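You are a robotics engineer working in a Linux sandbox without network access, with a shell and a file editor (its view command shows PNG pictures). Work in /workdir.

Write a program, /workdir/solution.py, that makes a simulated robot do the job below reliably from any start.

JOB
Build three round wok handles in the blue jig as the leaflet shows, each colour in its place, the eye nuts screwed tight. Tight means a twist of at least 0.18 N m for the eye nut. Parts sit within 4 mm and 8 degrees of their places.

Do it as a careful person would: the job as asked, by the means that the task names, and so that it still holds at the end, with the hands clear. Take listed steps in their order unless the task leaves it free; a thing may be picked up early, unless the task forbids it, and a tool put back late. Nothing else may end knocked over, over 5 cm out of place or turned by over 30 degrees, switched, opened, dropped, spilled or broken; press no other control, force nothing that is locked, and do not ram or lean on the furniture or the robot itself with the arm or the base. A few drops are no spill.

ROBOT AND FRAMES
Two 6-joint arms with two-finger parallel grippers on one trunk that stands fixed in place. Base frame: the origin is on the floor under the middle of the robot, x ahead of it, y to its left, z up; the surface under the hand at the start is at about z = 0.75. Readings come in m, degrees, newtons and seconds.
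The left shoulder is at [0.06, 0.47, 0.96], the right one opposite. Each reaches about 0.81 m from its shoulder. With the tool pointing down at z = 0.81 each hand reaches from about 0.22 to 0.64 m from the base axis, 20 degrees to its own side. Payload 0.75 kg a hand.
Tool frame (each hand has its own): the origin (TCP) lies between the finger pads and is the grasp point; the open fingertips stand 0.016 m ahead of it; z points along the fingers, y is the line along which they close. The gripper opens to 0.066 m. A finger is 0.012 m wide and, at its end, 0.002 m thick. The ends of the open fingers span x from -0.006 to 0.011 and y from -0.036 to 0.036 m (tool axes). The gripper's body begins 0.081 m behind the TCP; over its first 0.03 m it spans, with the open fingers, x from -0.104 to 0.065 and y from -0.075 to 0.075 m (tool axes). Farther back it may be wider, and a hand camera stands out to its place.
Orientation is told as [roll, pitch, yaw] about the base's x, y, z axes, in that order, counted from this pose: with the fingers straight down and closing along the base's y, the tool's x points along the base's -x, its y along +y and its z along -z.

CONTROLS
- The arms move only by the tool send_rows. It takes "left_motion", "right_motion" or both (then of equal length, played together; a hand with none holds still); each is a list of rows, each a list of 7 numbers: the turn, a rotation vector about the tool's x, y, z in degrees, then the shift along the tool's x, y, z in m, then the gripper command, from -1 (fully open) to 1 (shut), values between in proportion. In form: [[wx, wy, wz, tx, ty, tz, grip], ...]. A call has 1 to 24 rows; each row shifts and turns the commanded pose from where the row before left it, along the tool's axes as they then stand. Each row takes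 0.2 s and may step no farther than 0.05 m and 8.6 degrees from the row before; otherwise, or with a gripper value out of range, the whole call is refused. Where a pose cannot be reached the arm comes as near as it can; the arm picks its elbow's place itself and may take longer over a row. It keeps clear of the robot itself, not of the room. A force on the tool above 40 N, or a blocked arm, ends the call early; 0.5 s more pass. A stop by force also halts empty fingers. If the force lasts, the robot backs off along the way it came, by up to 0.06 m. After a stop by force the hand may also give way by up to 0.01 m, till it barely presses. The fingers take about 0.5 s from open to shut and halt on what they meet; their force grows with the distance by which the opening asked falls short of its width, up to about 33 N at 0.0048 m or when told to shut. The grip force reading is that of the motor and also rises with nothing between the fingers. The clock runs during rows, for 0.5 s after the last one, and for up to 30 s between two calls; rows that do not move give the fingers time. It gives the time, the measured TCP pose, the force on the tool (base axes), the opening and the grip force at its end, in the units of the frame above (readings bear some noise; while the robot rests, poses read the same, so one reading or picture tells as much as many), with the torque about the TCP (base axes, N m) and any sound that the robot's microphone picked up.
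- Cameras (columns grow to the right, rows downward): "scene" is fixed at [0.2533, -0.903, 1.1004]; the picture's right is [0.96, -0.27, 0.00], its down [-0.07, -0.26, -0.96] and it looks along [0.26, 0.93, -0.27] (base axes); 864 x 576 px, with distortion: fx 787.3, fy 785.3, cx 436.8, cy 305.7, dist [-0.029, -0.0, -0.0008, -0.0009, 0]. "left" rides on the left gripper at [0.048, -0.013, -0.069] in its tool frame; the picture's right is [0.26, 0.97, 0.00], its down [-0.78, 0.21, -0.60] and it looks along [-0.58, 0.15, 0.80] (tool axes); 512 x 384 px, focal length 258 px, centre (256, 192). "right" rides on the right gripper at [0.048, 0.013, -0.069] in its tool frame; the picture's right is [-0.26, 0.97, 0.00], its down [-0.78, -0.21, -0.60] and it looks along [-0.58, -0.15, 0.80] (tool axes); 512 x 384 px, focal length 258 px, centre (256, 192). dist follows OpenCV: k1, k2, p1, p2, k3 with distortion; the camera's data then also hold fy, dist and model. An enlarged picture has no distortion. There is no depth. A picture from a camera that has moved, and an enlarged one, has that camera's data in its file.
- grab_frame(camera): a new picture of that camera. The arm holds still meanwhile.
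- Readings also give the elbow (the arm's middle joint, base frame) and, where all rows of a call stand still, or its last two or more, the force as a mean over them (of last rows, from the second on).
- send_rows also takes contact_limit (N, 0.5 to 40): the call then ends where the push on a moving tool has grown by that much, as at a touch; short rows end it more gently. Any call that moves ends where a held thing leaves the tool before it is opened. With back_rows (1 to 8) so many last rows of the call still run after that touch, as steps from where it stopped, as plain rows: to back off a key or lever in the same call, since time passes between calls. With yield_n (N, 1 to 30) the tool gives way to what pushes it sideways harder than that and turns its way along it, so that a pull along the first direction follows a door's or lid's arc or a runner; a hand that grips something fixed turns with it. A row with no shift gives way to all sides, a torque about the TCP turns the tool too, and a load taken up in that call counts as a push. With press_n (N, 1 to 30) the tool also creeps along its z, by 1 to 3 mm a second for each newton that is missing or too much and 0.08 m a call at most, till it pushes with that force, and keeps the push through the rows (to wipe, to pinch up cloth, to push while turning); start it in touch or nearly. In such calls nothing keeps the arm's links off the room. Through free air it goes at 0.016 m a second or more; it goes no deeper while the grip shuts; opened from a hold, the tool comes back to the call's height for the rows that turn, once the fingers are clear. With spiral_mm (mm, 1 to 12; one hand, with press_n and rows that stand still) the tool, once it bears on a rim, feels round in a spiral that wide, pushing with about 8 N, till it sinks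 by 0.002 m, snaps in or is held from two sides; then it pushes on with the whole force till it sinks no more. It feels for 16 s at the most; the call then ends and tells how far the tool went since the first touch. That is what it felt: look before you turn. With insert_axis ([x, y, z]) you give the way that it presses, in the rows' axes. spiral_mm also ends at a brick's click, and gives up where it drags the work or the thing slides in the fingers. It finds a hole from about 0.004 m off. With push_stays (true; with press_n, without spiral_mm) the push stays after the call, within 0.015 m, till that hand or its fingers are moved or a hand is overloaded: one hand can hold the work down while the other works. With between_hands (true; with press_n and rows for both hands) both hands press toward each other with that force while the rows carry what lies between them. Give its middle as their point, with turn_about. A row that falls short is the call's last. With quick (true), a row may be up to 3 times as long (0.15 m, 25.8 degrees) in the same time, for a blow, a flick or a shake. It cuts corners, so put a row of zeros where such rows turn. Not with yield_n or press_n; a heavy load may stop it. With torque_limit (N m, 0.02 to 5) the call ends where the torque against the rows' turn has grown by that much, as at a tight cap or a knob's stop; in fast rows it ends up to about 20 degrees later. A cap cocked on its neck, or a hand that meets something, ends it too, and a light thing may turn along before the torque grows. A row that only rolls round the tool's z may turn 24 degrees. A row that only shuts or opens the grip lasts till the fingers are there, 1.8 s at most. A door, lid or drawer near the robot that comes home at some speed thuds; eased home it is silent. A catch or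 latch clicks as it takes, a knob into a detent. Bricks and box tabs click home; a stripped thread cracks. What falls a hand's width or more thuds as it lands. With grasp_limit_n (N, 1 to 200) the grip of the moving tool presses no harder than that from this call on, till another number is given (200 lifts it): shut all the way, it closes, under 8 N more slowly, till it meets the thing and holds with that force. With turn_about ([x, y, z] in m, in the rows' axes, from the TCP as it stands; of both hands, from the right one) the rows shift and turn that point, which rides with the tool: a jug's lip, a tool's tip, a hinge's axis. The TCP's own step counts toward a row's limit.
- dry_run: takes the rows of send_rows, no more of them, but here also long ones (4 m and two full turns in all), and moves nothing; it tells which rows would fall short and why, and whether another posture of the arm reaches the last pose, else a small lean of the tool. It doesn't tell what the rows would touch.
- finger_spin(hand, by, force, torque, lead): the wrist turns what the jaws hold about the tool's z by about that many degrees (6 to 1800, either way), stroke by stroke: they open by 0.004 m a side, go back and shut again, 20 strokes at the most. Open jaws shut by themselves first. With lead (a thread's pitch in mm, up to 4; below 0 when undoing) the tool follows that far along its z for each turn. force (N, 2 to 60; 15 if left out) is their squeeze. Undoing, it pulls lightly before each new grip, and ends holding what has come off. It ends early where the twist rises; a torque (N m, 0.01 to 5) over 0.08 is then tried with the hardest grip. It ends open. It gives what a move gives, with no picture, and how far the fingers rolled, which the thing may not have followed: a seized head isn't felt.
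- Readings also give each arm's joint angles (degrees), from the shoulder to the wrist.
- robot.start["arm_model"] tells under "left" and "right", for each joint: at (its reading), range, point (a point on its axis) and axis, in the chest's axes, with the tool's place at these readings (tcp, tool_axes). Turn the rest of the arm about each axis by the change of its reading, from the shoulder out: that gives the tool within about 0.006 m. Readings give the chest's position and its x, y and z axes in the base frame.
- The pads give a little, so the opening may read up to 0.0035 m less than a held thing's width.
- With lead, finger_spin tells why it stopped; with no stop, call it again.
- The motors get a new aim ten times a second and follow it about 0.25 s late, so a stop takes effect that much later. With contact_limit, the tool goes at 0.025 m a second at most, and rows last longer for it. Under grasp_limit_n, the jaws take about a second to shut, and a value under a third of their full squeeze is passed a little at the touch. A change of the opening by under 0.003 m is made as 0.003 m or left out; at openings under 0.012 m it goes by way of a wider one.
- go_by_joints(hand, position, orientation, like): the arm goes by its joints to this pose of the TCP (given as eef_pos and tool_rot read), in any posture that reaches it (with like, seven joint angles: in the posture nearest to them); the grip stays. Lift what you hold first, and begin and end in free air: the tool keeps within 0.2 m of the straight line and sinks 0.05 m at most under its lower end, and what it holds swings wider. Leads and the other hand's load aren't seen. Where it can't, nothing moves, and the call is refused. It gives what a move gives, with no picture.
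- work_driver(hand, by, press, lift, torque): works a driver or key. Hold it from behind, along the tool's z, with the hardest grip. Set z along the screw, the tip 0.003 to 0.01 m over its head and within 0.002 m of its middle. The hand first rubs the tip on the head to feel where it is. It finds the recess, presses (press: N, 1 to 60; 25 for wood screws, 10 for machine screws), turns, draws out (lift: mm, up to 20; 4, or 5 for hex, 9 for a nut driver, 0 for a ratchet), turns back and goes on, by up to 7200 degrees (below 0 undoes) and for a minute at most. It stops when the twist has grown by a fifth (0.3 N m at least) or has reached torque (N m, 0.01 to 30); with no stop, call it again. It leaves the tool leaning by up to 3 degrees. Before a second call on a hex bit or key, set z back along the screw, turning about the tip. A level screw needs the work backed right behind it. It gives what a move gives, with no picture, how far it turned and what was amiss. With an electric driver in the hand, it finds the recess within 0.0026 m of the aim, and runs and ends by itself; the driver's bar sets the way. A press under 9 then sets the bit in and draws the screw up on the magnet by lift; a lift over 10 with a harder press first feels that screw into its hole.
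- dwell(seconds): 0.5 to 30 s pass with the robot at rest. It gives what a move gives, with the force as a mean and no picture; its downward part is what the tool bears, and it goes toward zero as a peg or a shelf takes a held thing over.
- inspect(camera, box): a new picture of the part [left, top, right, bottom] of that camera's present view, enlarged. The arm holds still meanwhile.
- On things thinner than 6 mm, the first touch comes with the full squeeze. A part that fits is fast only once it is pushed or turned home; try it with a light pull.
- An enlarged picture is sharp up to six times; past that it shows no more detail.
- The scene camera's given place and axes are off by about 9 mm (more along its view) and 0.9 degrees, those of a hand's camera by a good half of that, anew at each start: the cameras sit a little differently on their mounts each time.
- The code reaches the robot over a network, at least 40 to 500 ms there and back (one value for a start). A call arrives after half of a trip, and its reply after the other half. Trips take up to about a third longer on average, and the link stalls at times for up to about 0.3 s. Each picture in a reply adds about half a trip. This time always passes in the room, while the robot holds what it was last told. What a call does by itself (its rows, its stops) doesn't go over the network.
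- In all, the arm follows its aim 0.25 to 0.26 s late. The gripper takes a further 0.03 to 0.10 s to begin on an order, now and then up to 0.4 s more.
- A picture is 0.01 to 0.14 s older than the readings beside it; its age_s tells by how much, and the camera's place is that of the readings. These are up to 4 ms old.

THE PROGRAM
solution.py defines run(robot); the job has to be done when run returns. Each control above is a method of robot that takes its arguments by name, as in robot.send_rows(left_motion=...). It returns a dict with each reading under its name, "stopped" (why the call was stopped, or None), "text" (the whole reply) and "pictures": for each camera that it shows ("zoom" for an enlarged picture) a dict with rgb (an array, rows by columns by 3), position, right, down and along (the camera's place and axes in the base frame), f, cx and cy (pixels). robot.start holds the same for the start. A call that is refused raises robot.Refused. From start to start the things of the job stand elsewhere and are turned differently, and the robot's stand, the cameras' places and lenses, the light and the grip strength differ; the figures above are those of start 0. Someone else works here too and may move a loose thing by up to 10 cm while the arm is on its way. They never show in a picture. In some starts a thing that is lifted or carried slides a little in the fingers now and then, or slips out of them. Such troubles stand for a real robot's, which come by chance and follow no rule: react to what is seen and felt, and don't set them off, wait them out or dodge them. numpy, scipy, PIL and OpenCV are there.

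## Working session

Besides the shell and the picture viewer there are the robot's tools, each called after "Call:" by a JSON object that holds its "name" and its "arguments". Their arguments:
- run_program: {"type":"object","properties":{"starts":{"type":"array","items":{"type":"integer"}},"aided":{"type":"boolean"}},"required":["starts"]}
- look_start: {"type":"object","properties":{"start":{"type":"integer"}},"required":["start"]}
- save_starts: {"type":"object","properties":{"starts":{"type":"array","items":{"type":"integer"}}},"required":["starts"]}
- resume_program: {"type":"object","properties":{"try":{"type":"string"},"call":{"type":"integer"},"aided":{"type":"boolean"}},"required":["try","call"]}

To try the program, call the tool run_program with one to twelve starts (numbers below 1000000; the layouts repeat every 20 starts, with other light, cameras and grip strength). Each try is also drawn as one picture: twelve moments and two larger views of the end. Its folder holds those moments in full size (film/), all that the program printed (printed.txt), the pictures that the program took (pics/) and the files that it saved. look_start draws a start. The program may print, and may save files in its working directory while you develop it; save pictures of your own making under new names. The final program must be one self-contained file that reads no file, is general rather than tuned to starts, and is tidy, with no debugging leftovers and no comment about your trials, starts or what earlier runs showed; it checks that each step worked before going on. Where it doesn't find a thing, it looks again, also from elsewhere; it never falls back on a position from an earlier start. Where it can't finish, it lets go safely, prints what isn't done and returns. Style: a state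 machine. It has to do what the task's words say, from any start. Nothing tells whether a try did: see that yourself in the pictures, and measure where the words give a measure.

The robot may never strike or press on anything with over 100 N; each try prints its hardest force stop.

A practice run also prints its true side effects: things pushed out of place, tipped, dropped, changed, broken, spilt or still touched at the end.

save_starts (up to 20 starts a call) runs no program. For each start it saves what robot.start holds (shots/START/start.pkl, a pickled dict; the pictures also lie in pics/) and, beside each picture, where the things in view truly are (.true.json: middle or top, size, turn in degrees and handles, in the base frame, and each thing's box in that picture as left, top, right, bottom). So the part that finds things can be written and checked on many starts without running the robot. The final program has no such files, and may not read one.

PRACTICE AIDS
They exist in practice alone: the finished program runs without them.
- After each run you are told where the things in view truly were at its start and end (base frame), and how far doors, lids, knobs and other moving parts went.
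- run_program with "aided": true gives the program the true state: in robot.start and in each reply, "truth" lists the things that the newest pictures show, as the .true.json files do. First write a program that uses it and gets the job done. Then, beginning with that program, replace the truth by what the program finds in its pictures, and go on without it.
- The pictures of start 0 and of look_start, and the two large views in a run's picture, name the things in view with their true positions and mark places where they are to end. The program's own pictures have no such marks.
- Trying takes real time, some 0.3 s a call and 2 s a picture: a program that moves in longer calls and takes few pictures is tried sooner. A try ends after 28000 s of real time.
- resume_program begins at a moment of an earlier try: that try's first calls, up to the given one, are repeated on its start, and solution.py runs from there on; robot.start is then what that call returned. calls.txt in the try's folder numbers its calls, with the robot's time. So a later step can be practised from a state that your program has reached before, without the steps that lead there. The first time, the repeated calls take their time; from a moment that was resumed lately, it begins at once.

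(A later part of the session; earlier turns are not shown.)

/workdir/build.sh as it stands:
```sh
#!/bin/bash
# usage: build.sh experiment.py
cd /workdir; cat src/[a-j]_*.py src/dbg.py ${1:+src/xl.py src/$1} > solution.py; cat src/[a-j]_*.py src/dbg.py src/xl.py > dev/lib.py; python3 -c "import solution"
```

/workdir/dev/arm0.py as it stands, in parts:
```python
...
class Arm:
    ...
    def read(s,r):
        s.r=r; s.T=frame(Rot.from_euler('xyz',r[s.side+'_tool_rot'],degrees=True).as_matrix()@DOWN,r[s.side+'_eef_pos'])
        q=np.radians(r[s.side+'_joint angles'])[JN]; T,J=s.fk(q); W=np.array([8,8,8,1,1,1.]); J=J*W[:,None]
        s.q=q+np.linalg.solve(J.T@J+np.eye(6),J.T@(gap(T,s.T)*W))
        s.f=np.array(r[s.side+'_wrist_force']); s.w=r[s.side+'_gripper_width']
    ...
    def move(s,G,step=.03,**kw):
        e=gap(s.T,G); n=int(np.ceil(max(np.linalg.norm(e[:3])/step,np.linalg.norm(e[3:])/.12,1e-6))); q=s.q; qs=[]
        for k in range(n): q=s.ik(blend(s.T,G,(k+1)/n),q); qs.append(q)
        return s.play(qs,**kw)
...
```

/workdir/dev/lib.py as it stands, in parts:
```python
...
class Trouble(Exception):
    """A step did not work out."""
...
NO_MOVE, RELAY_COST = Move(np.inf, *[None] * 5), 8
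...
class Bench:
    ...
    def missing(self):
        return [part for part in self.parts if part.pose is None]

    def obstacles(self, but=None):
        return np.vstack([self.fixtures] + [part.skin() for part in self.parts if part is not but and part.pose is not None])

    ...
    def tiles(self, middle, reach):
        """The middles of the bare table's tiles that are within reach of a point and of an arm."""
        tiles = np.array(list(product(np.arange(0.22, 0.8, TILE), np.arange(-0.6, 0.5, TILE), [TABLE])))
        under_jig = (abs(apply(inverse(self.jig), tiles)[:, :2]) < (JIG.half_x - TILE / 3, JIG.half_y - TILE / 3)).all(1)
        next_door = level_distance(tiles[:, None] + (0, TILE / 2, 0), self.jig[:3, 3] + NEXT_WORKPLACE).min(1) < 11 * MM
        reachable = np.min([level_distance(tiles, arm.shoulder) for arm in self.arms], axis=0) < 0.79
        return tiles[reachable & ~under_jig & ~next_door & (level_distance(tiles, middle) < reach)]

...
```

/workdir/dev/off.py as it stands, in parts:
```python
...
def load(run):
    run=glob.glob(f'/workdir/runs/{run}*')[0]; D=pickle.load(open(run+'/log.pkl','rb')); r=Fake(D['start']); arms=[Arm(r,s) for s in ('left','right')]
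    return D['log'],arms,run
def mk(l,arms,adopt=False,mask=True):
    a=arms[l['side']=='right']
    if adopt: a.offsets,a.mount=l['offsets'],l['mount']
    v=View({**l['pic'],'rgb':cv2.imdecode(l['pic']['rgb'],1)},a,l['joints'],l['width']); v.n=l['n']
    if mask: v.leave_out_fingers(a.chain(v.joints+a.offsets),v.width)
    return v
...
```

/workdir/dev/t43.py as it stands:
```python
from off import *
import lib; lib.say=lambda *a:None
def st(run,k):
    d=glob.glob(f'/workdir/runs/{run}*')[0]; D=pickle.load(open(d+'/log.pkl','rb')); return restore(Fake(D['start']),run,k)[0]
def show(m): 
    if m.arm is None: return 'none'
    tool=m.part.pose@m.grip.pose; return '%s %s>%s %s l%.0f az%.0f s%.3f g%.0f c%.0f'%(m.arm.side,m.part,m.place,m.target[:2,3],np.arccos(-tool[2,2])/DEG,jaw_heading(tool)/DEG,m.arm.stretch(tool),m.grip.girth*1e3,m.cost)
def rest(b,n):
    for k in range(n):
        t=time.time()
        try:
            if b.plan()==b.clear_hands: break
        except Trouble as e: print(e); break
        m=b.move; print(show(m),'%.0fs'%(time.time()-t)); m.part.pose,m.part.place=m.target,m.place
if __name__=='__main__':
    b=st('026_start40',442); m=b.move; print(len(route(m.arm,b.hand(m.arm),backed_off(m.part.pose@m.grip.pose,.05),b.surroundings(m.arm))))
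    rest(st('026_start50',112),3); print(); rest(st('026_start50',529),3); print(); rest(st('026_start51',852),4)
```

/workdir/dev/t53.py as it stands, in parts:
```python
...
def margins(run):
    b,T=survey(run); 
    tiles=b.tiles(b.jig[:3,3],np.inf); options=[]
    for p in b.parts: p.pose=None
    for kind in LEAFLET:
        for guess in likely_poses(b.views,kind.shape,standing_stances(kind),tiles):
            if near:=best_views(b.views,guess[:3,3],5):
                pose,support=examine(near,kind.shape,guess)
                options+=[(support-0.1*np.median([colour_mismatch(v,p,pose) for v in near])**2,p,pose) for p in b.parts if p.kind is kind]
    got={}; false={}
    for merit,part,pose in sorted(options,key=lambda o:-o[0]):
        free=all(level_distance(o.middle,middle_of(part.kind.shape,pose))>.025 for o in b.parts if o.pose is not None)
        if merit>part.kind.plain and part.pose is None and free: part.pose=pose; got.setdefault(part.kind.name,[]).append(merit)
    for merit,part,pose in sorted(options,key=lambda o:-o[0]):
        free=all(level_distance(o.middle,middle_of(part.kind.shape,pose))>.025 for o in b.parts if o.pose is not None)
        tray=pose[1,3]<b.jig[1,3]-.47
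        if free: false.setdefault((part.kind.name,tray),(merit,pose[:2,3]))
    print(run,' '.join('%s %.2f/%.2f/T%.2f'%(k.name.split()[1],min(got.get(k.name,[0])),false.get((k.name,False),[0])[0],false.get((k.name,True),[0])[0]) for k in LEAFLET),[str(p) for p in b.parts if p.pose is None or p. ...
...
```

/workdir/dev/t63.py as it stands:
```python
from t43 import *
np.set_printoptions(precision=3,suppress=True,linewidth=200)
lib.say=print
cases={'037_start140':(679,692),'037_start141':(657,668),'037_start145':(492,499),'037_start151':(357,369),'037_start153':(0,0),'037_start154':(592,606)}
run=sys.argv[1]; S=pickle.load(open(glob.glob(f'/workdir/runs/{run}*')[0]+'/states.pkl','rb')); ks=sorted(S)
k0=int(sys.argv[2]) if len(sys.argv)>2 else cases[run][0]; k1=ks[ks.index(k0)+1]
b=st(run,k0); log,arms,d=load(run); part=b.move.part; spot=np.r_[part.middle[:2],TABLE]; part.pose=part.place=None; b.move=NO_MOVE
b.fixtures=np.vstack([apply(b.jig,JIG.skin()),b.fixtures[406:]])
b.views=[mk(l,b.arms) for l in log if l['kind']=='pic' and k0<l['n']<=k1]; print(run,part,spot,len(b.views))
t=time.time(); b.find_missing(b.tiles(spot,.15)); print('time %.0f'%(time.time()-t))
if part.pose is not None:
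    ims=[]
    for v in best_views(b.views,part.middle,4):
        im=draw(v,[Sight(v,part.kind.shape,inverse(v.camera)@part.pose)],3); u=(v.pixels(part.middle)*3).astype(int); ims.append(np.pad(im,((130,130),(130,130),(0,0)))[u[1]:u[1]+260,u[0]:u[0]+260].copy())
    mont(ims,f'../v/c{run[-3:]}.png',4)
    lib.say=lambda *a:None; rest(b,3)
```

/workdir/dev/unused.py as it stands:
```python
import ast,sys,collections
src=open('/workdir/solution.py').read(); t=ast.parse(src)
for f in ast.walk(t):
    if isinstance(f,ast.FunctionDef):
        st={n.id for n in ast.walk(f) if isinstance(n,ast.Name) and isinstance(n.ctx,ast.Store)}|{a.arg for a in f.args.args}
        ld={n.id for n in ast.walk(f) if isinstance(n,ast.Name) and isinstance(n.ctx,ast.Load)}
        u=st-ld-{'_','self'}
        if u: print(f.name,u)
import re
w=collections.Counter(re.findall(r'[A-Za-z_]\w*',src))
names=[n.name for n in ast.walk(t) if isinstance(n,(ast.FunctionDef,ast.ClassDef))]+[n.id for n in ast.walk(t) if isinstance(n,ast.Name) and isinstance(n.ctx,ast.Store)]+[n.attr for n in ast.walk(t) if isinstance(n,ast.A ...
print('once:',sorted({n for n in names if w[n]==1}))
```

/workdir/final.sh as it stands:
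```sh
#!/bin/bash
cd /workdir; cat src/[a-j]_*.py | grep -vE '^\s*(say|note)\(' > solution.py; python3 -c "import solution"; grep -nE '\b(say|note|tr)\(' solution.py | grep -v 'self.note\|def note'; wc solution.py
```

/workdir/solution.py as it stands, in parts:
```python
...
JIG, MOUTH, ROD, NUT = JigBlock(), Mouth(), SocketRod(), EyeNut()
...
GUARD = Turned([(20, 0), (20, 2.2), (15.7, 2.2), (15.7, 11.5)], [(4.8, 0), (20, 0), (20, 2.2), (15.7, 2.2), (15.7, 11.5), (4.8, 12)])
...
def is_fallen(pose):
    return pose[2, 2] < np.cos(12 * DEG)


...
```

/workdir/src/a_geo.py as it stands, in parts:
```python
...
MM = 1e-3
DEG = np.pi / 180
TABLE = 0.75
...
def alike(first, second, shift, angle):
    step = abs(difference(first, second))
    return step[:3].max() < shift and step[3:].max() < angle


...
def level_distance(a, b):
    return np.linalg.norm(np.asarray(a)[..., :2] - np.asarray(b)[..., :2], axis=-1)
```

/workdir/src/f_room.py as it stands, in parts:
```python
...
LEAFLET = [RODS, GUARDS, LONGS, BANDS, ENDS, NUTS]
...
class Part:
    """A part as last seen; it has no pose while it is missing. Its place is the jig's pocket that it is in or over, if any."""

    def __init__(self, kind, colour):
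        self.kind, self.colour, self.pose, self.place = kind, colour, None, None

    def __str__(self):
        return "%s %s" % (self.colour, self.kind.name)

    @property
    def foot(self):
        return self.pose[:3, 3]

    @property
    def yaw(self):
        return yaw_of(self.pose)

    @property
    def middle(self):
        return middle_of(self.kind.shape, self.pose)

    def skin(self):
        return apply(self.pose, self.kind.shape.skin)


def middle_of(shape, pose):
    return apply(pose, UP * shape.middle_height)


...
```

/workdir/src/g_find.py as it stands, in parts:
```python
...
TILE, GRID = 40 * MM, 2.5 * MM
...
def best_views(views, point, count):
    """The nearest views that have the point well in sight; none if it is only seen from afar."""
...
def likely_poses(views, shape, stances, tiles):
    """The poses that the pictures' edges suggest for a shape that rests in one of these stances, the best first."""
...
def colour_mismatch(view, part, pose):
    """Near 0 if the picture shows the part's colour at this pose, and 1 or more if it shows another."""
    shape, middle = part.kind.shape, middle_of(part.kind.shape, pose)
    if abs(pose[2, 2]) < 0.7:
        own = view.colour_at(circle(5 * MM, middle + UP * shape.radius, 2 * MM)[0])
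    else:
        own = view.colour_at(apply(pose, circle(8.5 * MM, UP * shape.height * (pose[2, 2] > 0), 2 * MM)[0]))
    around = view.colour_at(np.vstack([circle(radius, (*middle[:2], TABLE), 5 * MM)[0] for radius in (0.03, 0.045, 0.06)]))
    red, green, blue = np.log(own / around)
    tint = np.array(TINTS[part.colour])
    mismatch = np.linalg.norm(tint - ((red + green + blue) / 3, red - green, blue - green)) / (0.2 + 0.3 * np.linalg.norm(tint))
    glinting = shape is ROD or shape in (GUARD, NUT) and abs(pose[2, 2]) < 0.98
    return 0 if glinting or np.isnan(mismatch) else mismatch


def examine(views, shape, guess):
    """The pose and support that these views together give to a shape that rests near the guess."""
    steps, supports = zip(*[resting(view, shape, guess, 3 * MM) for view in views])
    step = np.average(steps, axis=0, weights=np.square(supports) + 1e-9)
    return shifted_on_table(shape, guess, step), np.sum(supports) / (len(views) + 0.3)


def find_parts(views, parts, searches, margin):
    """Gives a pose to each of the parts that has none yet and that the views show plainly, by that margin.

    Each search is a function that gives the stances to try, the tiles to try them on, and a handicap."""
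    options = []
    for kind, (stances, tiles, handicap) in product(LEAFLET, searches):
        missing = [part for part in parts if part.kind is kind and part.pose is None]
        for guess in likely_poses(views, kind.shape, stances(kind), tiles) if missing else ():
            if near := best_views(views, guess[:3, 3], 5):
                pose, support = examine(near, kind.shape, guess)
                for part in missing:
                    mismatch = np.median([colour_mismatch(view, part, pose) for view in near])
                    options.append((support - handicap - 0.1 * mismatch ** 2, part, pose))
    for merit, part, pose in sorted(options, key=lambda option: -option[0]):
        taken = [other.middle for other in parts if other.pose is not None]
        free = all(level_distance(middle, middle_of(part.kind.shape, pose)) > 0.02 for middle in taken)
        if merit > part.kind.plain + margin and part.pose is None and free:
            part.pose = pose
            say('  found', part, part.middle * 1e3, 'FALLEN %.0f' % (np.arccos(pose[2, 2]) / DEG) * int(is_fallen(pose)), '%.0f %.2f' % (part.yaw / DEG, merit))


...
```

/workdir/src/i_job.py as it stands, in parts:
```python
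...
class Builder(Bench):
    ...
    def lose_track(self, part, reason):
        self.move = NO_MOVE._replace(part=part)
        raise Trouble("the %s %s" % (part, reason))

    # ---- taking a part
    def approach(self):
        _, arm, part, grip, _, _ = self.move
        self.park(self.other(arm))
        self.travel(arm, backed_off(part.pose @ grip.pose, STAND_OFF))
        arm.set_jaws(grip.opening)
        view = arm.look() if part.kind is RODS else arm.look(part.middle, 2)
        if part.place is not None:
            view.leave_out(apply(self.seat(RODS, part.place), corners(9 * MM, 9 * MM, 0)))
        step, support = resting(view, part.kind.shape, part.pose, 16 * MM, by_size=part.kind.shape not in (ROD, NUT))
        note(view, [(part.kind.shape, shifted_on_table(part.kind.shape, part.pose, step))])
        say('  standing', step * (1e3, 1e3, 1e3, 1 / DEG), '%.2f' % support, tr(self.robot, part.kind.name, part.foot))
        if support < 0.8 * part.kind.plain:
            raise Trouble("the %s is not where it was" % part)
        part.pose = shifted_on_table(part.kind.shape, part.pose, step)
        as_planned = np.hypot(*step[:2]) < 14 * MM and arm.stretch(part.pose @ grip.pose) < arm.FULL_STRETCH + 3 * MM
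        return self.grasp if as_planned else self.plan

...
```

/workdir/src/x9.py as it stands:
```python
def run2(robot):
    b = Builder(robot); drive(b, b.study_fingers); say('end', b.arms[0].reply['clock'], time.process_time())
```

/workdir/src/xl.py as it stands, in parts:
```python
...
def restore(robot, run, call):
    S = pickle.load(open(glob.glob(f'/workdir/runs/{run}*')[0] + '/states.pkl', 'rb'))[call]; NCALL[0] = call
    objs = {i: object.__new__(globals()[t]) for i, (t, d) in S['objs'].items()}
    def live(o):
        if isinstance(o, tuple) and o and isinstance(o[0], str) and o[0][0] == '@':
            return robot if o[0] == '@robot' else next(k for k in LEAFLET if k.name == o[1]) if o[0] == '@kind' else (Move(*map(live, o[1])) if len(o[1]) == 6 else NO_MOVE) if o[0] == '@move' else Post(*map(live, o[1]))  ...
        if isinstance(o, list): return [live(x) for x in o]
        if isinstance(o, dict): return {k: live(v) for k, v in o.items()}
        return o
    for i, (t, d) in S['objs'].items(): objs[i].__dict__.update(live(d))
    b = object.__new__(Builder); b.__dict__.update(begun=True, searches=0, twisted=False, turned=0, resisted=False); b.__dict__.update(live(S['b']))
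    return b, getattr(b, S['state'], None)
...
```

Call:
{"name": "resume_program", "arguments": {"try": "037_start140", "call": 679, "aided": true}}

```text
start 140: the program ran to its end; ended at 1858 s after 88 calls; force stops 0; side effects: rg nut1 is still touched; picture: runs/044_start140/film.png
truly, at the start (base frame, m): socket rod middle [0.623, 0.285, 0.834], turned -90.0 degrees; flame guard middle [0.521, 0.33, 0.756], turned -104.0 degrees; beech long grip middle [0.597, -0.258, 0.781], turned -105.0 degrees; red grip band middle [0.467, 0.146, 0.756], turned -98.0 degrees; green grip end middle [0.48, -0.403, 0.765], turned -107.0 degrees; socket rod middle [0.623, 0.225, 0.834], turned -90.0 degrees; flame guard middle [0.399, 0.179, 0.756], turned -61.0 degrees; green long grip middle [0.564, -0.418, 0.781], turned -58.0 degrees; white grip band middle [0.445, 0.338, 0.756], turned -80.0 degrees; black grip end middle [0.437, -0.272, 0.765], turned -103.0 degrees; socket rod middle [0.623, 0.165, 0.834], turned -90.0 degrees; flame guard middle [0.53, 0.192, 0.756], turned -102.0 degrees; black long grip middle [0.657, -0.11, 0.781], turned -70.0 degrees; yellow grip band middle [0.467, 0.201, 0.756], turned -92.0 degrees; beech grip end middle [0.626, -0.196, 0.765], turned -127.0 degrees; eye nut middle [0.369, -0.112, 0.77], turned -124.0 degrees
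truly, at the end (base frame, m): socket rod middle [0.498, -0.115, 0.836], turned -90.0 degrees; flame guard middle [0.497, -0.116, 0.797], turned 171.0 degrees; beech long grip middle [0.498, 0.055, 0.834], turned -100.0 degrees; red grip band middle [0.498, 0.055, 0.871], turned -103.0 degrees; green grip end middle [0.498, 0.055, 0.892], turned -127.0 degrees; socket rod middle [0.498, -0.03, 0.836], turned -90.0 degrees; flame guard middle [0.498, 0.055, 0.797], turned -109.0 degrees; green long grip middle [0.498, -0.03, 0.834], turned 0.0 degrees; white grip band middle [0.498, -0.03, 0.871], turned -50.0 degrees; black grip end middle [0.498, -0.03, 0.892], turned -116.0 degrees; socket rod middle [0.498, 0.055, 0.836], turned -90.0 degrees; flame guard middle [0.498, -0.03, 0.797], turned -167.0 degrees; black long grip middle [0.498, -0.116, 0.834], turned -63.0 degrees; yellow grip band middle [0.498, -0.115, 0.871], turned -143.0 degrees; beech grip end middle [0.498, -0.116, 0.892], turned -114.0 degrees; eye nut middle [0.329, -0.025, 0.77], turned -155.0 degrees
Trouble: the chrome eye nut has slid in the fingers
Trouble: the chrome eye nut is not where it was
ended at post_watcher chrome eye nut troubles 2
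```

Call:
{"name": "resume_program", "arguments": {"try": "037_start154", "call": 606, "aided": true}}

```text
start 154: the program ran to its end; ended at 1687 s after 90 calls; force stops 0; side effects: rg band0 is still touched; picture: runs/045_start154/film.png
truly, at the start (base frame, m): socket rod middle [0.623, 0.285, 0.834], turned -90.0 degrees; flame guard middle [0.545, 0.312, 0.756], turned -69.0 degrees; beech long grip middle [0.597, -0.273, 0.781], turned -86.0 degrees; red grip band middle [0.409, 0.102, 0.756], turned -78.0 degrees; green grip end middle [0.555, -0.384, 0.765], turned -76.0 degrees; socket rod middle [0.623, 0.225, 0.834], turned -90.0 degrees; flame guard middle [0.575, 0.09, 0.756], turned -98.0 degrees; green long grip middle [0.669, -0.332, 0.781], turned -92.0 degrees; white grip band middle [0.46, 0.288, 0.756], turned -66.0 degrees; black grip end middle [0.498, -0.279, 0.765], turned -113.0 degrees; socket rod middle [0.623, 0.165, 0.834], turned -90.0 degrees; flame guard middle [0.551, 0.157, 0.756], turned -61.0 degrees; black long grip middle [0.59, -0.155, 0.781], turned -76.0 degrees; yellow grip band middle [0.471, 0.171, 0.756], turned -125.0 degrees; beech grip end middle [0.618, -0.214, 0.765], turned -98.0 degrees; eye nut middle [0.43, -0.172, 0.77], turned -85.0 degrees
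truly, at the end (base frame, m): flame guard middle [0.498, 0.055, 0.797], turned -109.0 degrees; beech long grip middle [0.499, 0.055, 0.834], turned -82.0 degrees; red grip band middle [0.499, 0.055, 0.935], turned 100.0 degrees; green grip end middle [0.555, -0.384, 0.765], turned -76.0 degrees; socket rod middle [0.498, -0.03, 0.836], turned -90.0 degrees; flame guard middle [0.498, -0.115, 0.797], turned 152.0 degrees; green long grip middle [0.497, -0.03, 0.834], turned -74.0 degrees; white grip band middle [0.498, -0.03, 0.871], turned -46.0 degrees; black grip end middle [0.498, -0.279, 0.765], turned -113.0 degrees; socket rod middle [0.498, 0.055, 0.836], turned -90.0 degrees; flame guard middle [0.497, -0.03, 0.797], turned -79.0 degrees; black long grip middle [0.498, -0.115, 0.834], turned -83.0 degrees; yellow grip band middle [0.498, -0.115, 0.871], turned 5.0 degrees; beech grip end middle [0.618, -0.214, 0.765], turned -98.0 degrees; eye nut middle [0.429, -0.172, 0.77], turned -81.0 degrees; eye nut middle [0.442, -0.279, 0.77], turned -90.0 degrees
ended at post_watcher red grip band troubles 0
```

```bash
cd /workdir && grep -E 'TROUBLE|found|pick|in hand|grip off' runs/043_start145/out.txt | cut -c1-190 | head -32; echo; grep -E 'TROUBLE|found|pick|in hand|grip off' runs/044_start140/out.txt | cut -c1-190 | head -18; cd dev; sed -i 's/b.parts if o.pose is not None)$/b.parts if o.pose is not None)/; s/>\.025 for/>.02 for/g' t53.py; (timeout 150 python3 t53.py 036_start11[2-4] 037_start14{0,1,2,3,4} > /tmp/o1 2>&1 &  timeout 150 python3 t53.py 037_start15{0,1,3,4} 039_start165 037_start147 > /tmp/o2 2>&1; wait); cut -c1-170 /tmp/o1 /tmp/o2
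```

```text
[499]   found green long grip [ 681.66 -393.51  765.7 ] FALLEN 90 -151 0.57
[499] right green long grip None 26 pick [ 0.44 -0.33 -0.84] bank 15 girth 0.0314 [ 0.68 -0.39  0.77] put [ 0.41 -0.38  0.77] [ 0.65 -0.76  0.  ]
[507]   grip off [ 0.41 -0.75  1.46] 0.0297
[509]   in hand [-0.9  -0.05  0.12] [ 0.05 -0.67  0.16] 0.67 0.0297 [([0.682, -0.39, 0.796], -153.0, 90, [0.775, 0.816])]
[514]   in hand [0.01 0.08 0.18] [-0.07  0.03 -0.14] 0.66 0.0297 [([0.434, -0.4, 0.779], 38.0, 91, [0.758, 0.8])]
[517] right green long grip None 8 pick [-0.47  0.55 -0.69] bank 0 girth 0.0314 [ 0.42 -0.4   0.77] put [ 0.31 -0.1   0.75] [0. 0. 1.]
[523]   grip off [-0.73 -0.88 -0.46] 0.0309
[525]   in hand [-0.4   0.12 -1.36] [-0.1  -1.16 -0.06] 0.71 0.0309 [([0.428, -0.397, 0.801], 42.0, 90, [0.781, 0.822])]
[529]   in hand [-0.01  0.17  0.52] [-0.16  0.2  -0.14] 0.64 0.0309 [([0.314, -0.1, 0.793], -35.0, 179, [0.762, 0.825])]
[533] right green long grip 1 1 pick [ 0.45  0.22 -0.87] bank 0 girth 0.0314 [ 0.31 -0.11  0.78] put [ 0.5  -0.03  0.8 ] [0. 0. 1.]
[541]   grip off [ 0.28 -0.05 -0.55] 0.0306
[543]   in hand [ 1.65  0.62 -3.72] [-0.56  2.21  0.33] 0.95 0.0306 [([0.312, -0.109, 0.82], -36.0, 180, [0.789, 0.851])]
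[544] TROUBLE carry the green long grip is not in the fingers
[558]   found green long grip [ 412.25 -140.49  765.7 ] FALLEN 90 -123 0.62
[558] right green long grip None 47 pick [-0.18  0.64 -0.75] bank 30 girth 0.0314 [ 0.41 -0.14  0.77] put [ 0.39 -0.38  0.77] [ 0.65 -0.76  0.  ]
[571]   grip off [2.81 0.15 1.66] 0.0309
[573]   in hand [-1.24  0.18 -2.44] [ 0.29 -1.52 -0.44] 0.89 0.0309 [([0.418, -0.14, 0.794], -120.0, 91, [0.773, 0.816])]
[577]   in hand [-0.91  0.08  0.74] [-0.18  0.97  0.13] 0.71 0.0306 [([0.414, -0.401, 0.778], 38.0, 89, [0.758, 0.798])]
[583] right green long grip None 8 pick [ 0.45 -0.52 -0.73] bank 0 girth 0.0314 [ 0.41 -0.41  0.77] put [0.33 0.12 0.75] [0. 0. 1.]
[589]   grip off [0.45 1.19 0.45] 0.0309
[591]   in hand [ 0.25  0.43 -2.5 ] [-0.2   1.1   0.07] 0.90 0.0309 [([0.414, -0.402, 0.805], 42.0, 90, [0.785, 0.825])]
[595]   in hand [ 0.12  0.03 -0.43] [ 0.06  0.17 -0.11] 0.95 0.0309 [([0.337, 0.122, 0.794], 26.0, 178, [0.762, 0.825])]
[600] right green long grip 1 1 pick [ 0.21  0.45 -0.87] bank 0 girth 0.0314 [0.33 0.12 0.78] put [ 0.5  -0.03  0.8 ] [0. 0. 1.]
[610]   grip off [ 0.4   0.47 -0.28] 0.0297
[612]   in hand [ 9.96  2.25 24.07] [-2.04 -4.74  1.11] 0.73 0.0285 [([0.336, 0.122, 0.785], 35.0, 175, [0.752, 0.817])]
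[612] TROUBLE grasp the green long grip has slid in the fingers
[613] TROUBLE carry the green long grip is not in the fingers
[630]   found green long grip [344.61 121.28 765.7 ] FALLEN 90 157 0.65
[630] left green long grip None 3 pick [ 0.27  0.63 -0.73] bank -0 girth 0.0314 [0.35 0.12 0.77] put [ 0.39 -0.06  0.75] [0. 0. 1.]
[639]   grip off [ 0.17 -0.07 -0.47] 0.0309
[641]   in hand [ 1.2  -0.7  -2.76] [ 0.8   1.45 -1.  ] 0.88 0.0309 [([0.345, 0.124, 0.803], -21.0, 90, [0.783, 0.823])]
[646]   in hand [-0.01 -0.05 -0.56] [ 0.1   0.57 -0.13] 0.92 0.0309 [([0.393, -0.06, 0.79], -55.0, 2, [0.759, 0.822])]

[692]   found chrome eye nut [433.42 -62.71 756.46] FALLEN 104 162 0.54
[692] right chrome eye nut None 21 pick [ 0.48 -0.15 -0.87] bank 0 girth 0.04 [ 0.43 -0.06  0.76] put [ 0.32 -0.14  0.76] [-0.4   0.88 -0.24]
[704]   grip off [0.12 0.98 1.17] 0.0382
[706]   in hand [4.02 0.36 1.57] [0.06 0.71 0.4 ] 0.30 0.0382 [([0.431, -0.061, 0.791], 165.0, 101, [0.777, 0.806])]
[706] TROUBLE grasp the chrome eye nut has slid in the fingers
[709]   in hand [ 0.63 -0.06 -0.21] [ 0.21 -0.58  0.65] 0.23 0.0382 [([0.31, -0.138, 0.774], -150.0, 100, [0.76, 0.788])]
[713] right chrome eye nut None 8 pick [ 0.3  -0.65 -0.69] bank -0 girth 0.029 [ 0.31 -0.12  0.76] put [ 0.33 -0.02  0.75] [0. 0. 1.]
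[717] TROUBLE approach the chrome eye nut is not where it was
[732]   found chrome eye nut [ 309.45 -141.72  756.46] FALLEN 104 -155 0.54
[732] right chrome eye nut None 8 pick [ 0.3  -0.65 -0.69] bank 0 girth 0.029 [ 0.31 -0.14  0.76] put [ 0.33 -0.02  0.75] [0. 0. 1.]
[744]   grip off [-0.15  0.22  1.86] 0.0269
[746]   in hand [-1.07 -0.25 -2.93] [ 0.47 -1.03  0.2 ] 0.35 0.0269 [([0.306, -0.145, 0.789], -143.0, 103, [0.775, 0.803])]
[750]   in hand [-1.15 -0.53  3.49] [ 1.1  -0.49  0.36] 0.46 0.0269 [([0.324, -0.022, 0.782], -156.0, 11, [0.759, 0.805])]
[754] right chrome eye nut 2 1 pick [ 0.12  0.25 -0.96] bank 0 girth 0.005 [ 0.36 -0.24  0.77] put [ 0.5  -0.11  0.91] [0. 0. 1.]
[763]   grip off [-1.19  0.37  1.02] 0.0038
[765]   in hand [-3.03  0.07  1.83] [-0.24 -1.01 -1.01] 0.60 0.0038 [([0.329, -0.025, 0.77], -155.0, 0, [0.75, 0.79])]
036_start11[2-4] rod 0.57/0.35/T0.00 guard 0.67/0.14/T0.00 grip 0.52/0.18/T0.23 band 0.58/-0.05/T0.00 end 0.45/0.29/T0.00 nut 0.48/0.21/T0.00 [] 0
037_start140 rod 0.57/0.33/T0.00 guard 0.60/-0.23/T0.21 grip 0.57/0.23/T0.28 band 0.64/-0.15/T0.15 end 0.47/0.36/T0.23 nut 0.49/0.39/T0.19 [] [ 0.47 -0.54]
037_start141 rod 0.56/0.40/T0.00 guard 0.67/-0.22/T0.23 grip 0.60/0.26/T0.28 band 0.64/0.18/T-0.02 end 0.55/0.30/T0.30 nut 0.52/0.36/T0.26 [] [ 0.47 -0.54]
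037_start142 IndexError('list index out of range')
037_start143 rod 0.57/0.32/T0.00 guard 0.61/-0.25/T0.27 grip 0.57/0.28/T0.23 band 0.59/-0.03/T0.00 end 0.51/0.34/T0.00 nut 0.54/0.21/T0.00 [] 0
037_start144 IndexError('list index out of range')
037_start150 rod 0.58/0.36/T0.00 guard 0.67/0.27/T0.00 grip 0.50/0.27/T0.23 band 0.57/0.19/T0.00 end 0.43/0.30/T0.00 nut 0.45/0.33/T0.00 [] 0
037_start151 rod 0.58/0.33/T0.00 guard 0.68/0.13/T0.23 grip 0.62/0.30/T0.30 band 0.70/-0.13/T0.00 end 0.57/0.26/T0.00 nut 0.47/0.28/T0.00 [] 0
037_start153 rod 0.61/0.38/T0.30 guard 0.69/-0.45/T0.00 grip 0.63/0.24/T0.19 band 0.65/-0.03/T0.00 end 0.53/0.38/T0.00 nut 0.53/0.29/T0.00 [] 0
037_start154 rod 0.60/0.39/T0.28 guard 0.68/0.14/T0.22 grip 0.61/0.25/T0.20 band 0.63/0.03/T0.12 end 0.50/0.30/T0.00 nut 0.46/0.24/T0.00 [] 0
039_start165 rod 0.57/0.33/T0.00 guard 0.69/0.21/T0.00 grip 0.44/0.25/T0.00 band 0.62/0.09/T0.00 end 0.43/0.26/T0.00 nut 0.44/0.27/T0.00 [] 0
```

```bash
cd /workdir && python3 - <<'EOF'
def sub(path, old, new):
    s=open(path).read(); assert s.count(old)==1,(path,old,s.count(old)); open(path,'w').write(s.replace(old,new))
sub('src/f_room.py','''    """A part as last seen; it has no pose while it is missing. Its place is the jig's pocket that it is in or over, if any."""

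    def __init__(self, kind, colour):
        self.kind, self.colour, self.pose, self.place = kind, colour, None, None
''','''    """A part as last seen; it has no pose while it is missing. Its place is the jig's pocket that it is in or over, if any.

    Its false leads are the poses in which it was sighted, but then not confirmed or not reached."""

    def __init__(self, kind, colour):
        self.kind, self.colour, self.pose, self.place, self.false_leads = kind, colour, None, None, []
''')
sub('src/g_find.py','''                    options.append((support - handicap - 0.1 * mismatch ** 2, part, pose))
''','''                    letdowns = sum(alike(lead, pose, 15 * MM, 30 * DEG) for lead in part.false_leads)
                    options.append((support - handicap - 0.1 * mismatch ** 2 - 0.08 * letdowns, part, pose))
''')
sub('src/i_job.py','''        self.move = NO_MOVE._replace(part=part)
        raise''','''        self.move = NO_MOVE._replace(part=part)
        part.false_leads.append(part.pose)
        raise''')
sub('src/i_job.py','''            raise Trouble("the %s is not where it was" % part)
''','''            part.false_leads.append(part.pose)
            raise Trouble("the %s is not where it was" % part)
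''')
sub('src/xl.py','''    for i, (t, d) in S['objs'].items(): objs[i].__dict__.update(live(d))''','''    for i, (t, d) in S['objs'].items(): objs[i].__dict__.update(false_leads=[]); objs[i].__dict__.update(live(d))''')
EOF
grep -A4 'def alike' src/a_geo.py; ./build.sh x9.py; cd dev; cat > t65.py <<'EOF'
from t43 import *
np.set_printoptions(precision=3,suppress=True,linewidth=200)
for arg in sys.argv[1:]:
  run,k0=arg.split(':'); k0=int(k0); S=pickle.load(open(glob.glob(f'/workdir/runs/{run}*')[0]+'/states.pkl','rb')); ks=sorted(S); k1=ks[ks.index(k0)+1]
  b0=st(run,k0); spot=np.r_[b0.move.part.middle[:2],TABLE]; b=st(run,k1); log,arms,d=load(run)
  b.views=[mk(l,b.arms) for l in log if l['kind']=='pic' and k0<l['n']<=k1]; tiles=b.tiles(spot,.15); prop=tiles[level_distance(tiles[:,None],b.obstacles()).min(1)<TILE]
  for kind in LEAFLET[1:]:
    out=[]
    for f,tl in ((standing_stances,tiles),(lying_stances,tiles),(leaning_stances,prop)):
      best=(0,None)
      for guess in likely_poses(b.views,kind.shape,f(kind),tl):
        if all(level_distance(o.middle,middle_of(kind.shape,guess))>.018 for o in b.parts if o.pose is not None) and (near:=best_views(b.views,guess[:3,3],5)):
          pose,s=examine(near,kind.shape,guess)
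          if all(level_distance(o.middle,middle_of(kind.shape,pose))>.02 for o in b.parts if o.pose is not None):
            m=max(s-.1*np.median([colour_mismatch(v,Part(kind,c),pose) for v in near])**2 for c in set(kind.colours))
            if m>best[0]: best=(m,middle_of(kind.shape,pose)[:2])
      out.append('%.2f %s'%best)
    print(arg,kind.name,kind.plain,' | '.join(out),flush=True)
EOF
(timeout 240 python3 t65.py 037_start140:679 040_start170:95 > /tmp/o1 2>&1 &  timeout 240 python3 t65.py 037_start141:657 037_start153:547 > /tmp/o2 2>&1; wait); cat /tmp/o1 /tmp/o2
```

```text
def alike(first, second, shift, angle):
    step = abs(difference(first, second))
    return step[:3].max() < shift and step[3:].max() < angle


037_start140:679 flame guard 0.48 0.04 [ 0.501 -0.161] | 0.20 [ 0.519 -0.14 ] | 0.42 [ 0.465 -0.015]
037_start140:679 long grip 0.42 0.17 [ 0.521 -0.024] | 0.27 [ 0.52  -0.123] | 0.27 [ 0.52  -0.123]
037_start140:679 grip band 0.46 0.03 [0.523 0.003] | 0.11 [ 0.474 -0.104] | 0.13 [ 0.465 -0.016]
037_start140:679 grip end 0.38 0.20 [ 0.521 -0.104] | 0.27 [ 0.521 -0.021] | 0.30 [ 0.52  -0.036]
037_start140:679 eye nut 0.37 0.15 [0.521 0.016] | 0.31 [ 0.5   -0.162] | 0.36 [0.547 0.015]
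Traceback (most recent call last):
  File "/workdir/dev/t65.py", line 5, in <module>
    b0=st(run,k0); spot=np.r_[b0.move.part.middle[:2],TABLE]; b=st(run,k1); log,arms,d=load(run)
                                                                                       ~~~~^^^^^
  File "/workdir/dev/off.py", line 8, in load
    run=glob.glob(f'/workdir/runs/{run}*')[0]; D=pickle.load(open(run+'/log.pkl','rb')); r=Fake(D['start']); arms=[Arm(r,s) for s in ('left','right')]
                                                                                                                   ~~~^^^^^
  File "/workdir/dev/lib.py", line 480, in __init__
    self.told_mount = inverse(self.rest_pose) @ self.told_camera(robot.start["pictures"][side])
                                                                 ~~~~~~~~~~~~~~~~~~~~~~~^^^^^^
KeyError: 'left'
037_start141:657 flame guard 0.48 0.20 [ 0.678 -0.147] | 0.24 [ 0.674 -0.146] | 0.39 [ 0.48  -0.143]
037_start141:657 long grip 0.42 0.16 [ 0.518 -0.141] | 0.29 [ 0.485 -0.291] | 0.25 [ 0.477 -0.12 ]
037_start141:657 grip band 0.46 0.03 [ 0.522 -0.138] | 0.17 [ 0.669 -0.168] | 0.14 [ 0.523 -0.104]
037_start141:657 grip end 0.38 0.23 [ 0.496 -0.163] | 0.31 [ 0.521 -0.301] | 0.26 [ 0.479 -0.141]
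037_start141:657 eye nut 0.37 0.00 None | 0.31 [ 0.498 -0.162] | 0.34 [ 0.499 -0.167]
037_start153:547 flame guard 0.48 0.07 [ 0.518 -0.144] | 0.14 [ 0.513 -0.142] | 0.52 [ 0.66  -0.218]
037_start153:547 long grip 0.42 0.19 [ 0.678 -0.141] | 0.34 [ 0.719 -0.162] | 0.34 [ 0.587 -0.205]
037_start153:547 grip band 0.46 0.00 None | 0.14 [ 0.516 -0.159] | 0.33 [ 0.654 -0.213]
037_start153:547 grip end 0.38 0.22 [ 0.714 -0.141] | 0.33 [ 0.721 -0.14 ] | 0.34 [ 0.666 -0.181]
037_start153:547 eye nut 0.37 0.25 [ 0.501 -0.176] | 0.40 [ 0.609 -0.269] | 0.33 [ 0.568 -0.167]
```

```bash
cd /workdir && python3 - <<'EOF'
def sub(path, old, new):
    s=open(path).read(); assert s.count(old)==1,(path,old,s.count(old)); open(path,'w').write(s.replace(old,new))
sub('src/g_find.py','''    glinting = shape is ROD or shape in (GUARD, NUT) and abs(pose[2, 2]) < 0.98
    return 0 if glinting or np.isnan(mismatch) else mismatch
''','''    if shape is ROD or shape is NUT and is_fallen(pose) or np.isnan(mismatch):
        return 0
    glinting = shape is GUARD and abs(pose[2, 2]) < 0.98
    return mismatch / 2 if glinting else mismatch
''')
EOF
./build.sh x9.py; cd dev; (python3 t63.py 037_start151 > /tmp/o1 2>&1 & python3 t63.py 037_start141 > /tmp/o2 2>&1; wait); cat /tmp/o1 /tmp/o2; cd ..; ./final.sh; awk 'length>140' solution.py; python3 dev/unused.py; diff final_v3.py.txt solution.py | grep '^>' | cut -c1-150 | head -100
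```

```text
037_start151 steel flame guard [0.431 0.13  0.75 ] 5
  found steel flame guard [434.944 124.004 762.441] FALLEN 20 -9 0.62
time 14
left steel flame guard>None [ 0.31  -0.095] l15 az-99 s0.483 g40 c5 4s
left steel flame guard>0 [0.5  0.06] l26 az-66 s0.528 g31 c0 1s
right black long grip>2 [ 0.503 -0.11 ] l30 az78 s0.557 g31 c3 1s
037_start141 beech grip end [ 0.541 -0.2    0.75 ] 4
  found beech grip end [ 540.347 -199.71   765.477] FALLEN 92 106 0.67
time 4
right beech grip end>None [ 0.415 -0.38 ] l15 az16 s0.544 g31 c12 3s
right beech grip end>None [0.39  0.063] l43 az14 s0.528 g31 c2 2s
right beech grip end>2 [ 0.496 -0.112] l22 az58 s0.551 g31 c0 1s
  1986  12765 100919 solution.py
edges {'eye', 'spacing'}
edges {'eye'}
edges {'eye'}
edges {'eye', 'spacing'}
lying_room {'grip'}
once: ['__str__', 'run']
>         """Points of the block, and of the low tabs at its ends."""
>         block = product(np.linspace(-1, 1, 9) * self.half_x, np.linspace(-1, 1, 33) * self.half_y, (self.height / 2, self.height))
>         tabs = product((-12 * MM, 0, 12 * MM), np.outer((-1, 1), self.half_y + np.array([10, 21]) * MM).ravel(), [5 * MM])
>         return np.array([*block, *tabs])
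>     """A part as last seen; it has no pose while it is missing. Its place is the jig's pocket that it is in or over, if any.
> 
>     Its false leads are the poses in which it was sighted, but then not confirmed or not reached."""
>         self.kind, self.colour, self.pose, self.place, self.false_leads = kind, colour, None, None, []
>     return pose[2, 2] < np.cos(12 * DEG)
> def search_step(kind):
>     """The angle between the stances that a search tries."""
>     return 5 * MM / max(kind.shape.height / 2, 0.02)
> 
> 
>     azimuths = np.arange(0, np.pi if kind.repose.reversible else 2 * np.pi, search_step(kind))
> def leaning_stances(kind):
>     """The poses in which a part at the origin may touch the table while something else props it up."""
>     step, stances = 1.4 * search_step(kind), []
>     least, most = (70, 110) if kind is RODS else (20, 85 if kind.repose.reversible else 165)
>     for tilt in np.arange(least * DEG, most * DEG, step):
>         for yaw in np.arange(0, 2 * np.pi, step / np.sin(tilt)):
>             pose = frame(axes=turn(UP * yaw) @ turn((tilt, 0, 0)))
>             stances.append(moved(pose, -np.r_[middle_of(kind.shape, pose)[:2], apply(pose, kind.shape.skin)[:, 2].min()]))
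>     return stances
> 
> 
>             spots, best = tile + shifts[scores.argmax(1)], np.argsort(-scores.max(1))[:1 + len(stances) // 15]
>             found.append((scores.max(), spots[best[0]], [moved(stances[k], spots[k]) for k in best]))
>     found.sort(key=lambda entry: -entry[0])
>     apart = [poses for k, (_, spot, poses) in enumerate(found) if all(level_distance(spot, other[1]) > 0.02 for other in found[:k])]
>     return [pose for poses in apart[:20] for pose in poses]
>     if shape is ROD or shape is NUT and is_fallen(pose) or np.isnan(mismatch):
>         return 0
>     glinting = shape is GUARD and abs(pose[2, 2]) < 0.98
>     return mismatch / 2 if glinting else mismatch
> def find_parts(views, parts, searches, margin):
>     """Gives a pose to each of the parts that has none yet and that the views show plainly, by that margin.
> 
>     Each search is a function that gives the stances to try, the tiles to try them on, and a handicap."""
>     for kind, (stances, tiles, handicap) in product(LEAFLET, searches):
>         missing = [part for part in parts if part.kind is kind and part.pose is None]
>         for guess in likely_poses(views, kind.shape, stances(kind), tiles) if missing else ():
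>                 for part in missing:
>                     mismatch = np.median([colour_mismatch(view, part, pose) for view in near])
>                     letdowns = sum(alike(lead, pose, 15 * MM, 30 * DEG) for lead in part.false_leads)
>                     options.append((support - handicap - 0.1 * mismatch ** 2 - 0.08 * letdowns, part, pose))
>         free = all(level_distance(middle, middle_of(part.kind.shape, pose)) > 0.02 for middle in taken)
>         if merit > part.kind.plain + margin and part.pose is None and free:
>     """The ways to take a fallen part, in degrees: the hand's lean, its swing from the part's axis and its bank about that."""
>     leans = (-30, -15, 0, 15, 30, 42)
>     if kind is GUARDS:
>         return list(product(leans, range(0, 360, 15), [0]))
>     by_the_sides = product(leans, (0, 180), [0] if kind is NUTS else (0, -15, 15, -30, 30))
>     by_the_ends = product(leans, (90, 270) if kind.shape.height < 45 * MM else (), [0])
>     return [*by_the_sides, *by_the_ends]
>         return [(-46, swing, 0) for swing in range(0, 360, 15)]
>     return [(sign * lean, swing, 0) for lean in (43, 46, 49) for sign, swing in ((-1, 0), (1, 180))]
>         kind, obstacles, azimuth = part.kind, self.obstacles(part), yaw_of(pose) - np.pi / 2
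>         for lean, swing, bank in ways:
>             by_the_ends = kind is not GUARDS and swing % 180 > 0
>             waist, girth = (kind.shape.middle_height, kind.shape.height) if by_the_ends else (kind.repose.waist, kind.repose.girth)
>             point, opening = apply(pose, UP * waist), girth + 13 * MM
>             tool = frame(point, turn(pose[:3, 2] * bank * DEG)) @ pinch(np.zeros(3), -1, 6 * MM, azimuth + swing * DEG, lean * DEG)
>             lowest = apply(tool, np.vstack(Fingers(opening).both(Fingers.BULK)))[:, 2].min()
>             tool = moved(tool, UP * max(0, TABLE + 0.5 * MM - lowest))
>             askew = np.arcsin(min(1, abs(tool[:3, 1] @ pose[:3, 2]))) - by_the_ends * np.pi / 2
>             cost = strain(arm, Hand(arm, opening), [tool, moved(tool, UP * self.LIFT), backed_off(tool, STAND_OFF)], obstacles)
>             if cost < np.inf and abs(askew) < 18 * DEG:
>                 yield cost + abs(lean) / 60 + abs(bank) / 10 + 2 * by_the_ends, Grip(inverse(pose) @ tool, opening, girth)
>             return self.shift_fallen(part, (all_ways if part.pose[2, 2] > 0.7 else steep_ways)(part.kind), self.standing_room)
>     def find_missing(self, tiles):
>         """Looks for the missing parts in the pictures, asking less after each search that has failed.
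> 
>         Once the work has begun, they may also lie on the table or lean on something."""
>         searches = [(standing_stances, tiles, 0)]
>         if self.begun:
>             searches.append((lying_stances, tiles, 0))
>             find_parts(self.views, self.parts, searches, 0.1)
>             searches.append((leaning_stances, tiles[level_distance(tiles[:, None], self.obstacles()).min(1) < TILE], 0.05))
>         find_parts(self.views, self.parts, searches, -0.03 * self.searches)
> 
>         self.find_missing(self.tiles(self.jig[:3, 3], np.inf))
>         part.false_leads.append(part.pose)
>             part.false_leads.append(part.pose)
>         self.find_missing(self.tiles(spot, 0.15))
```

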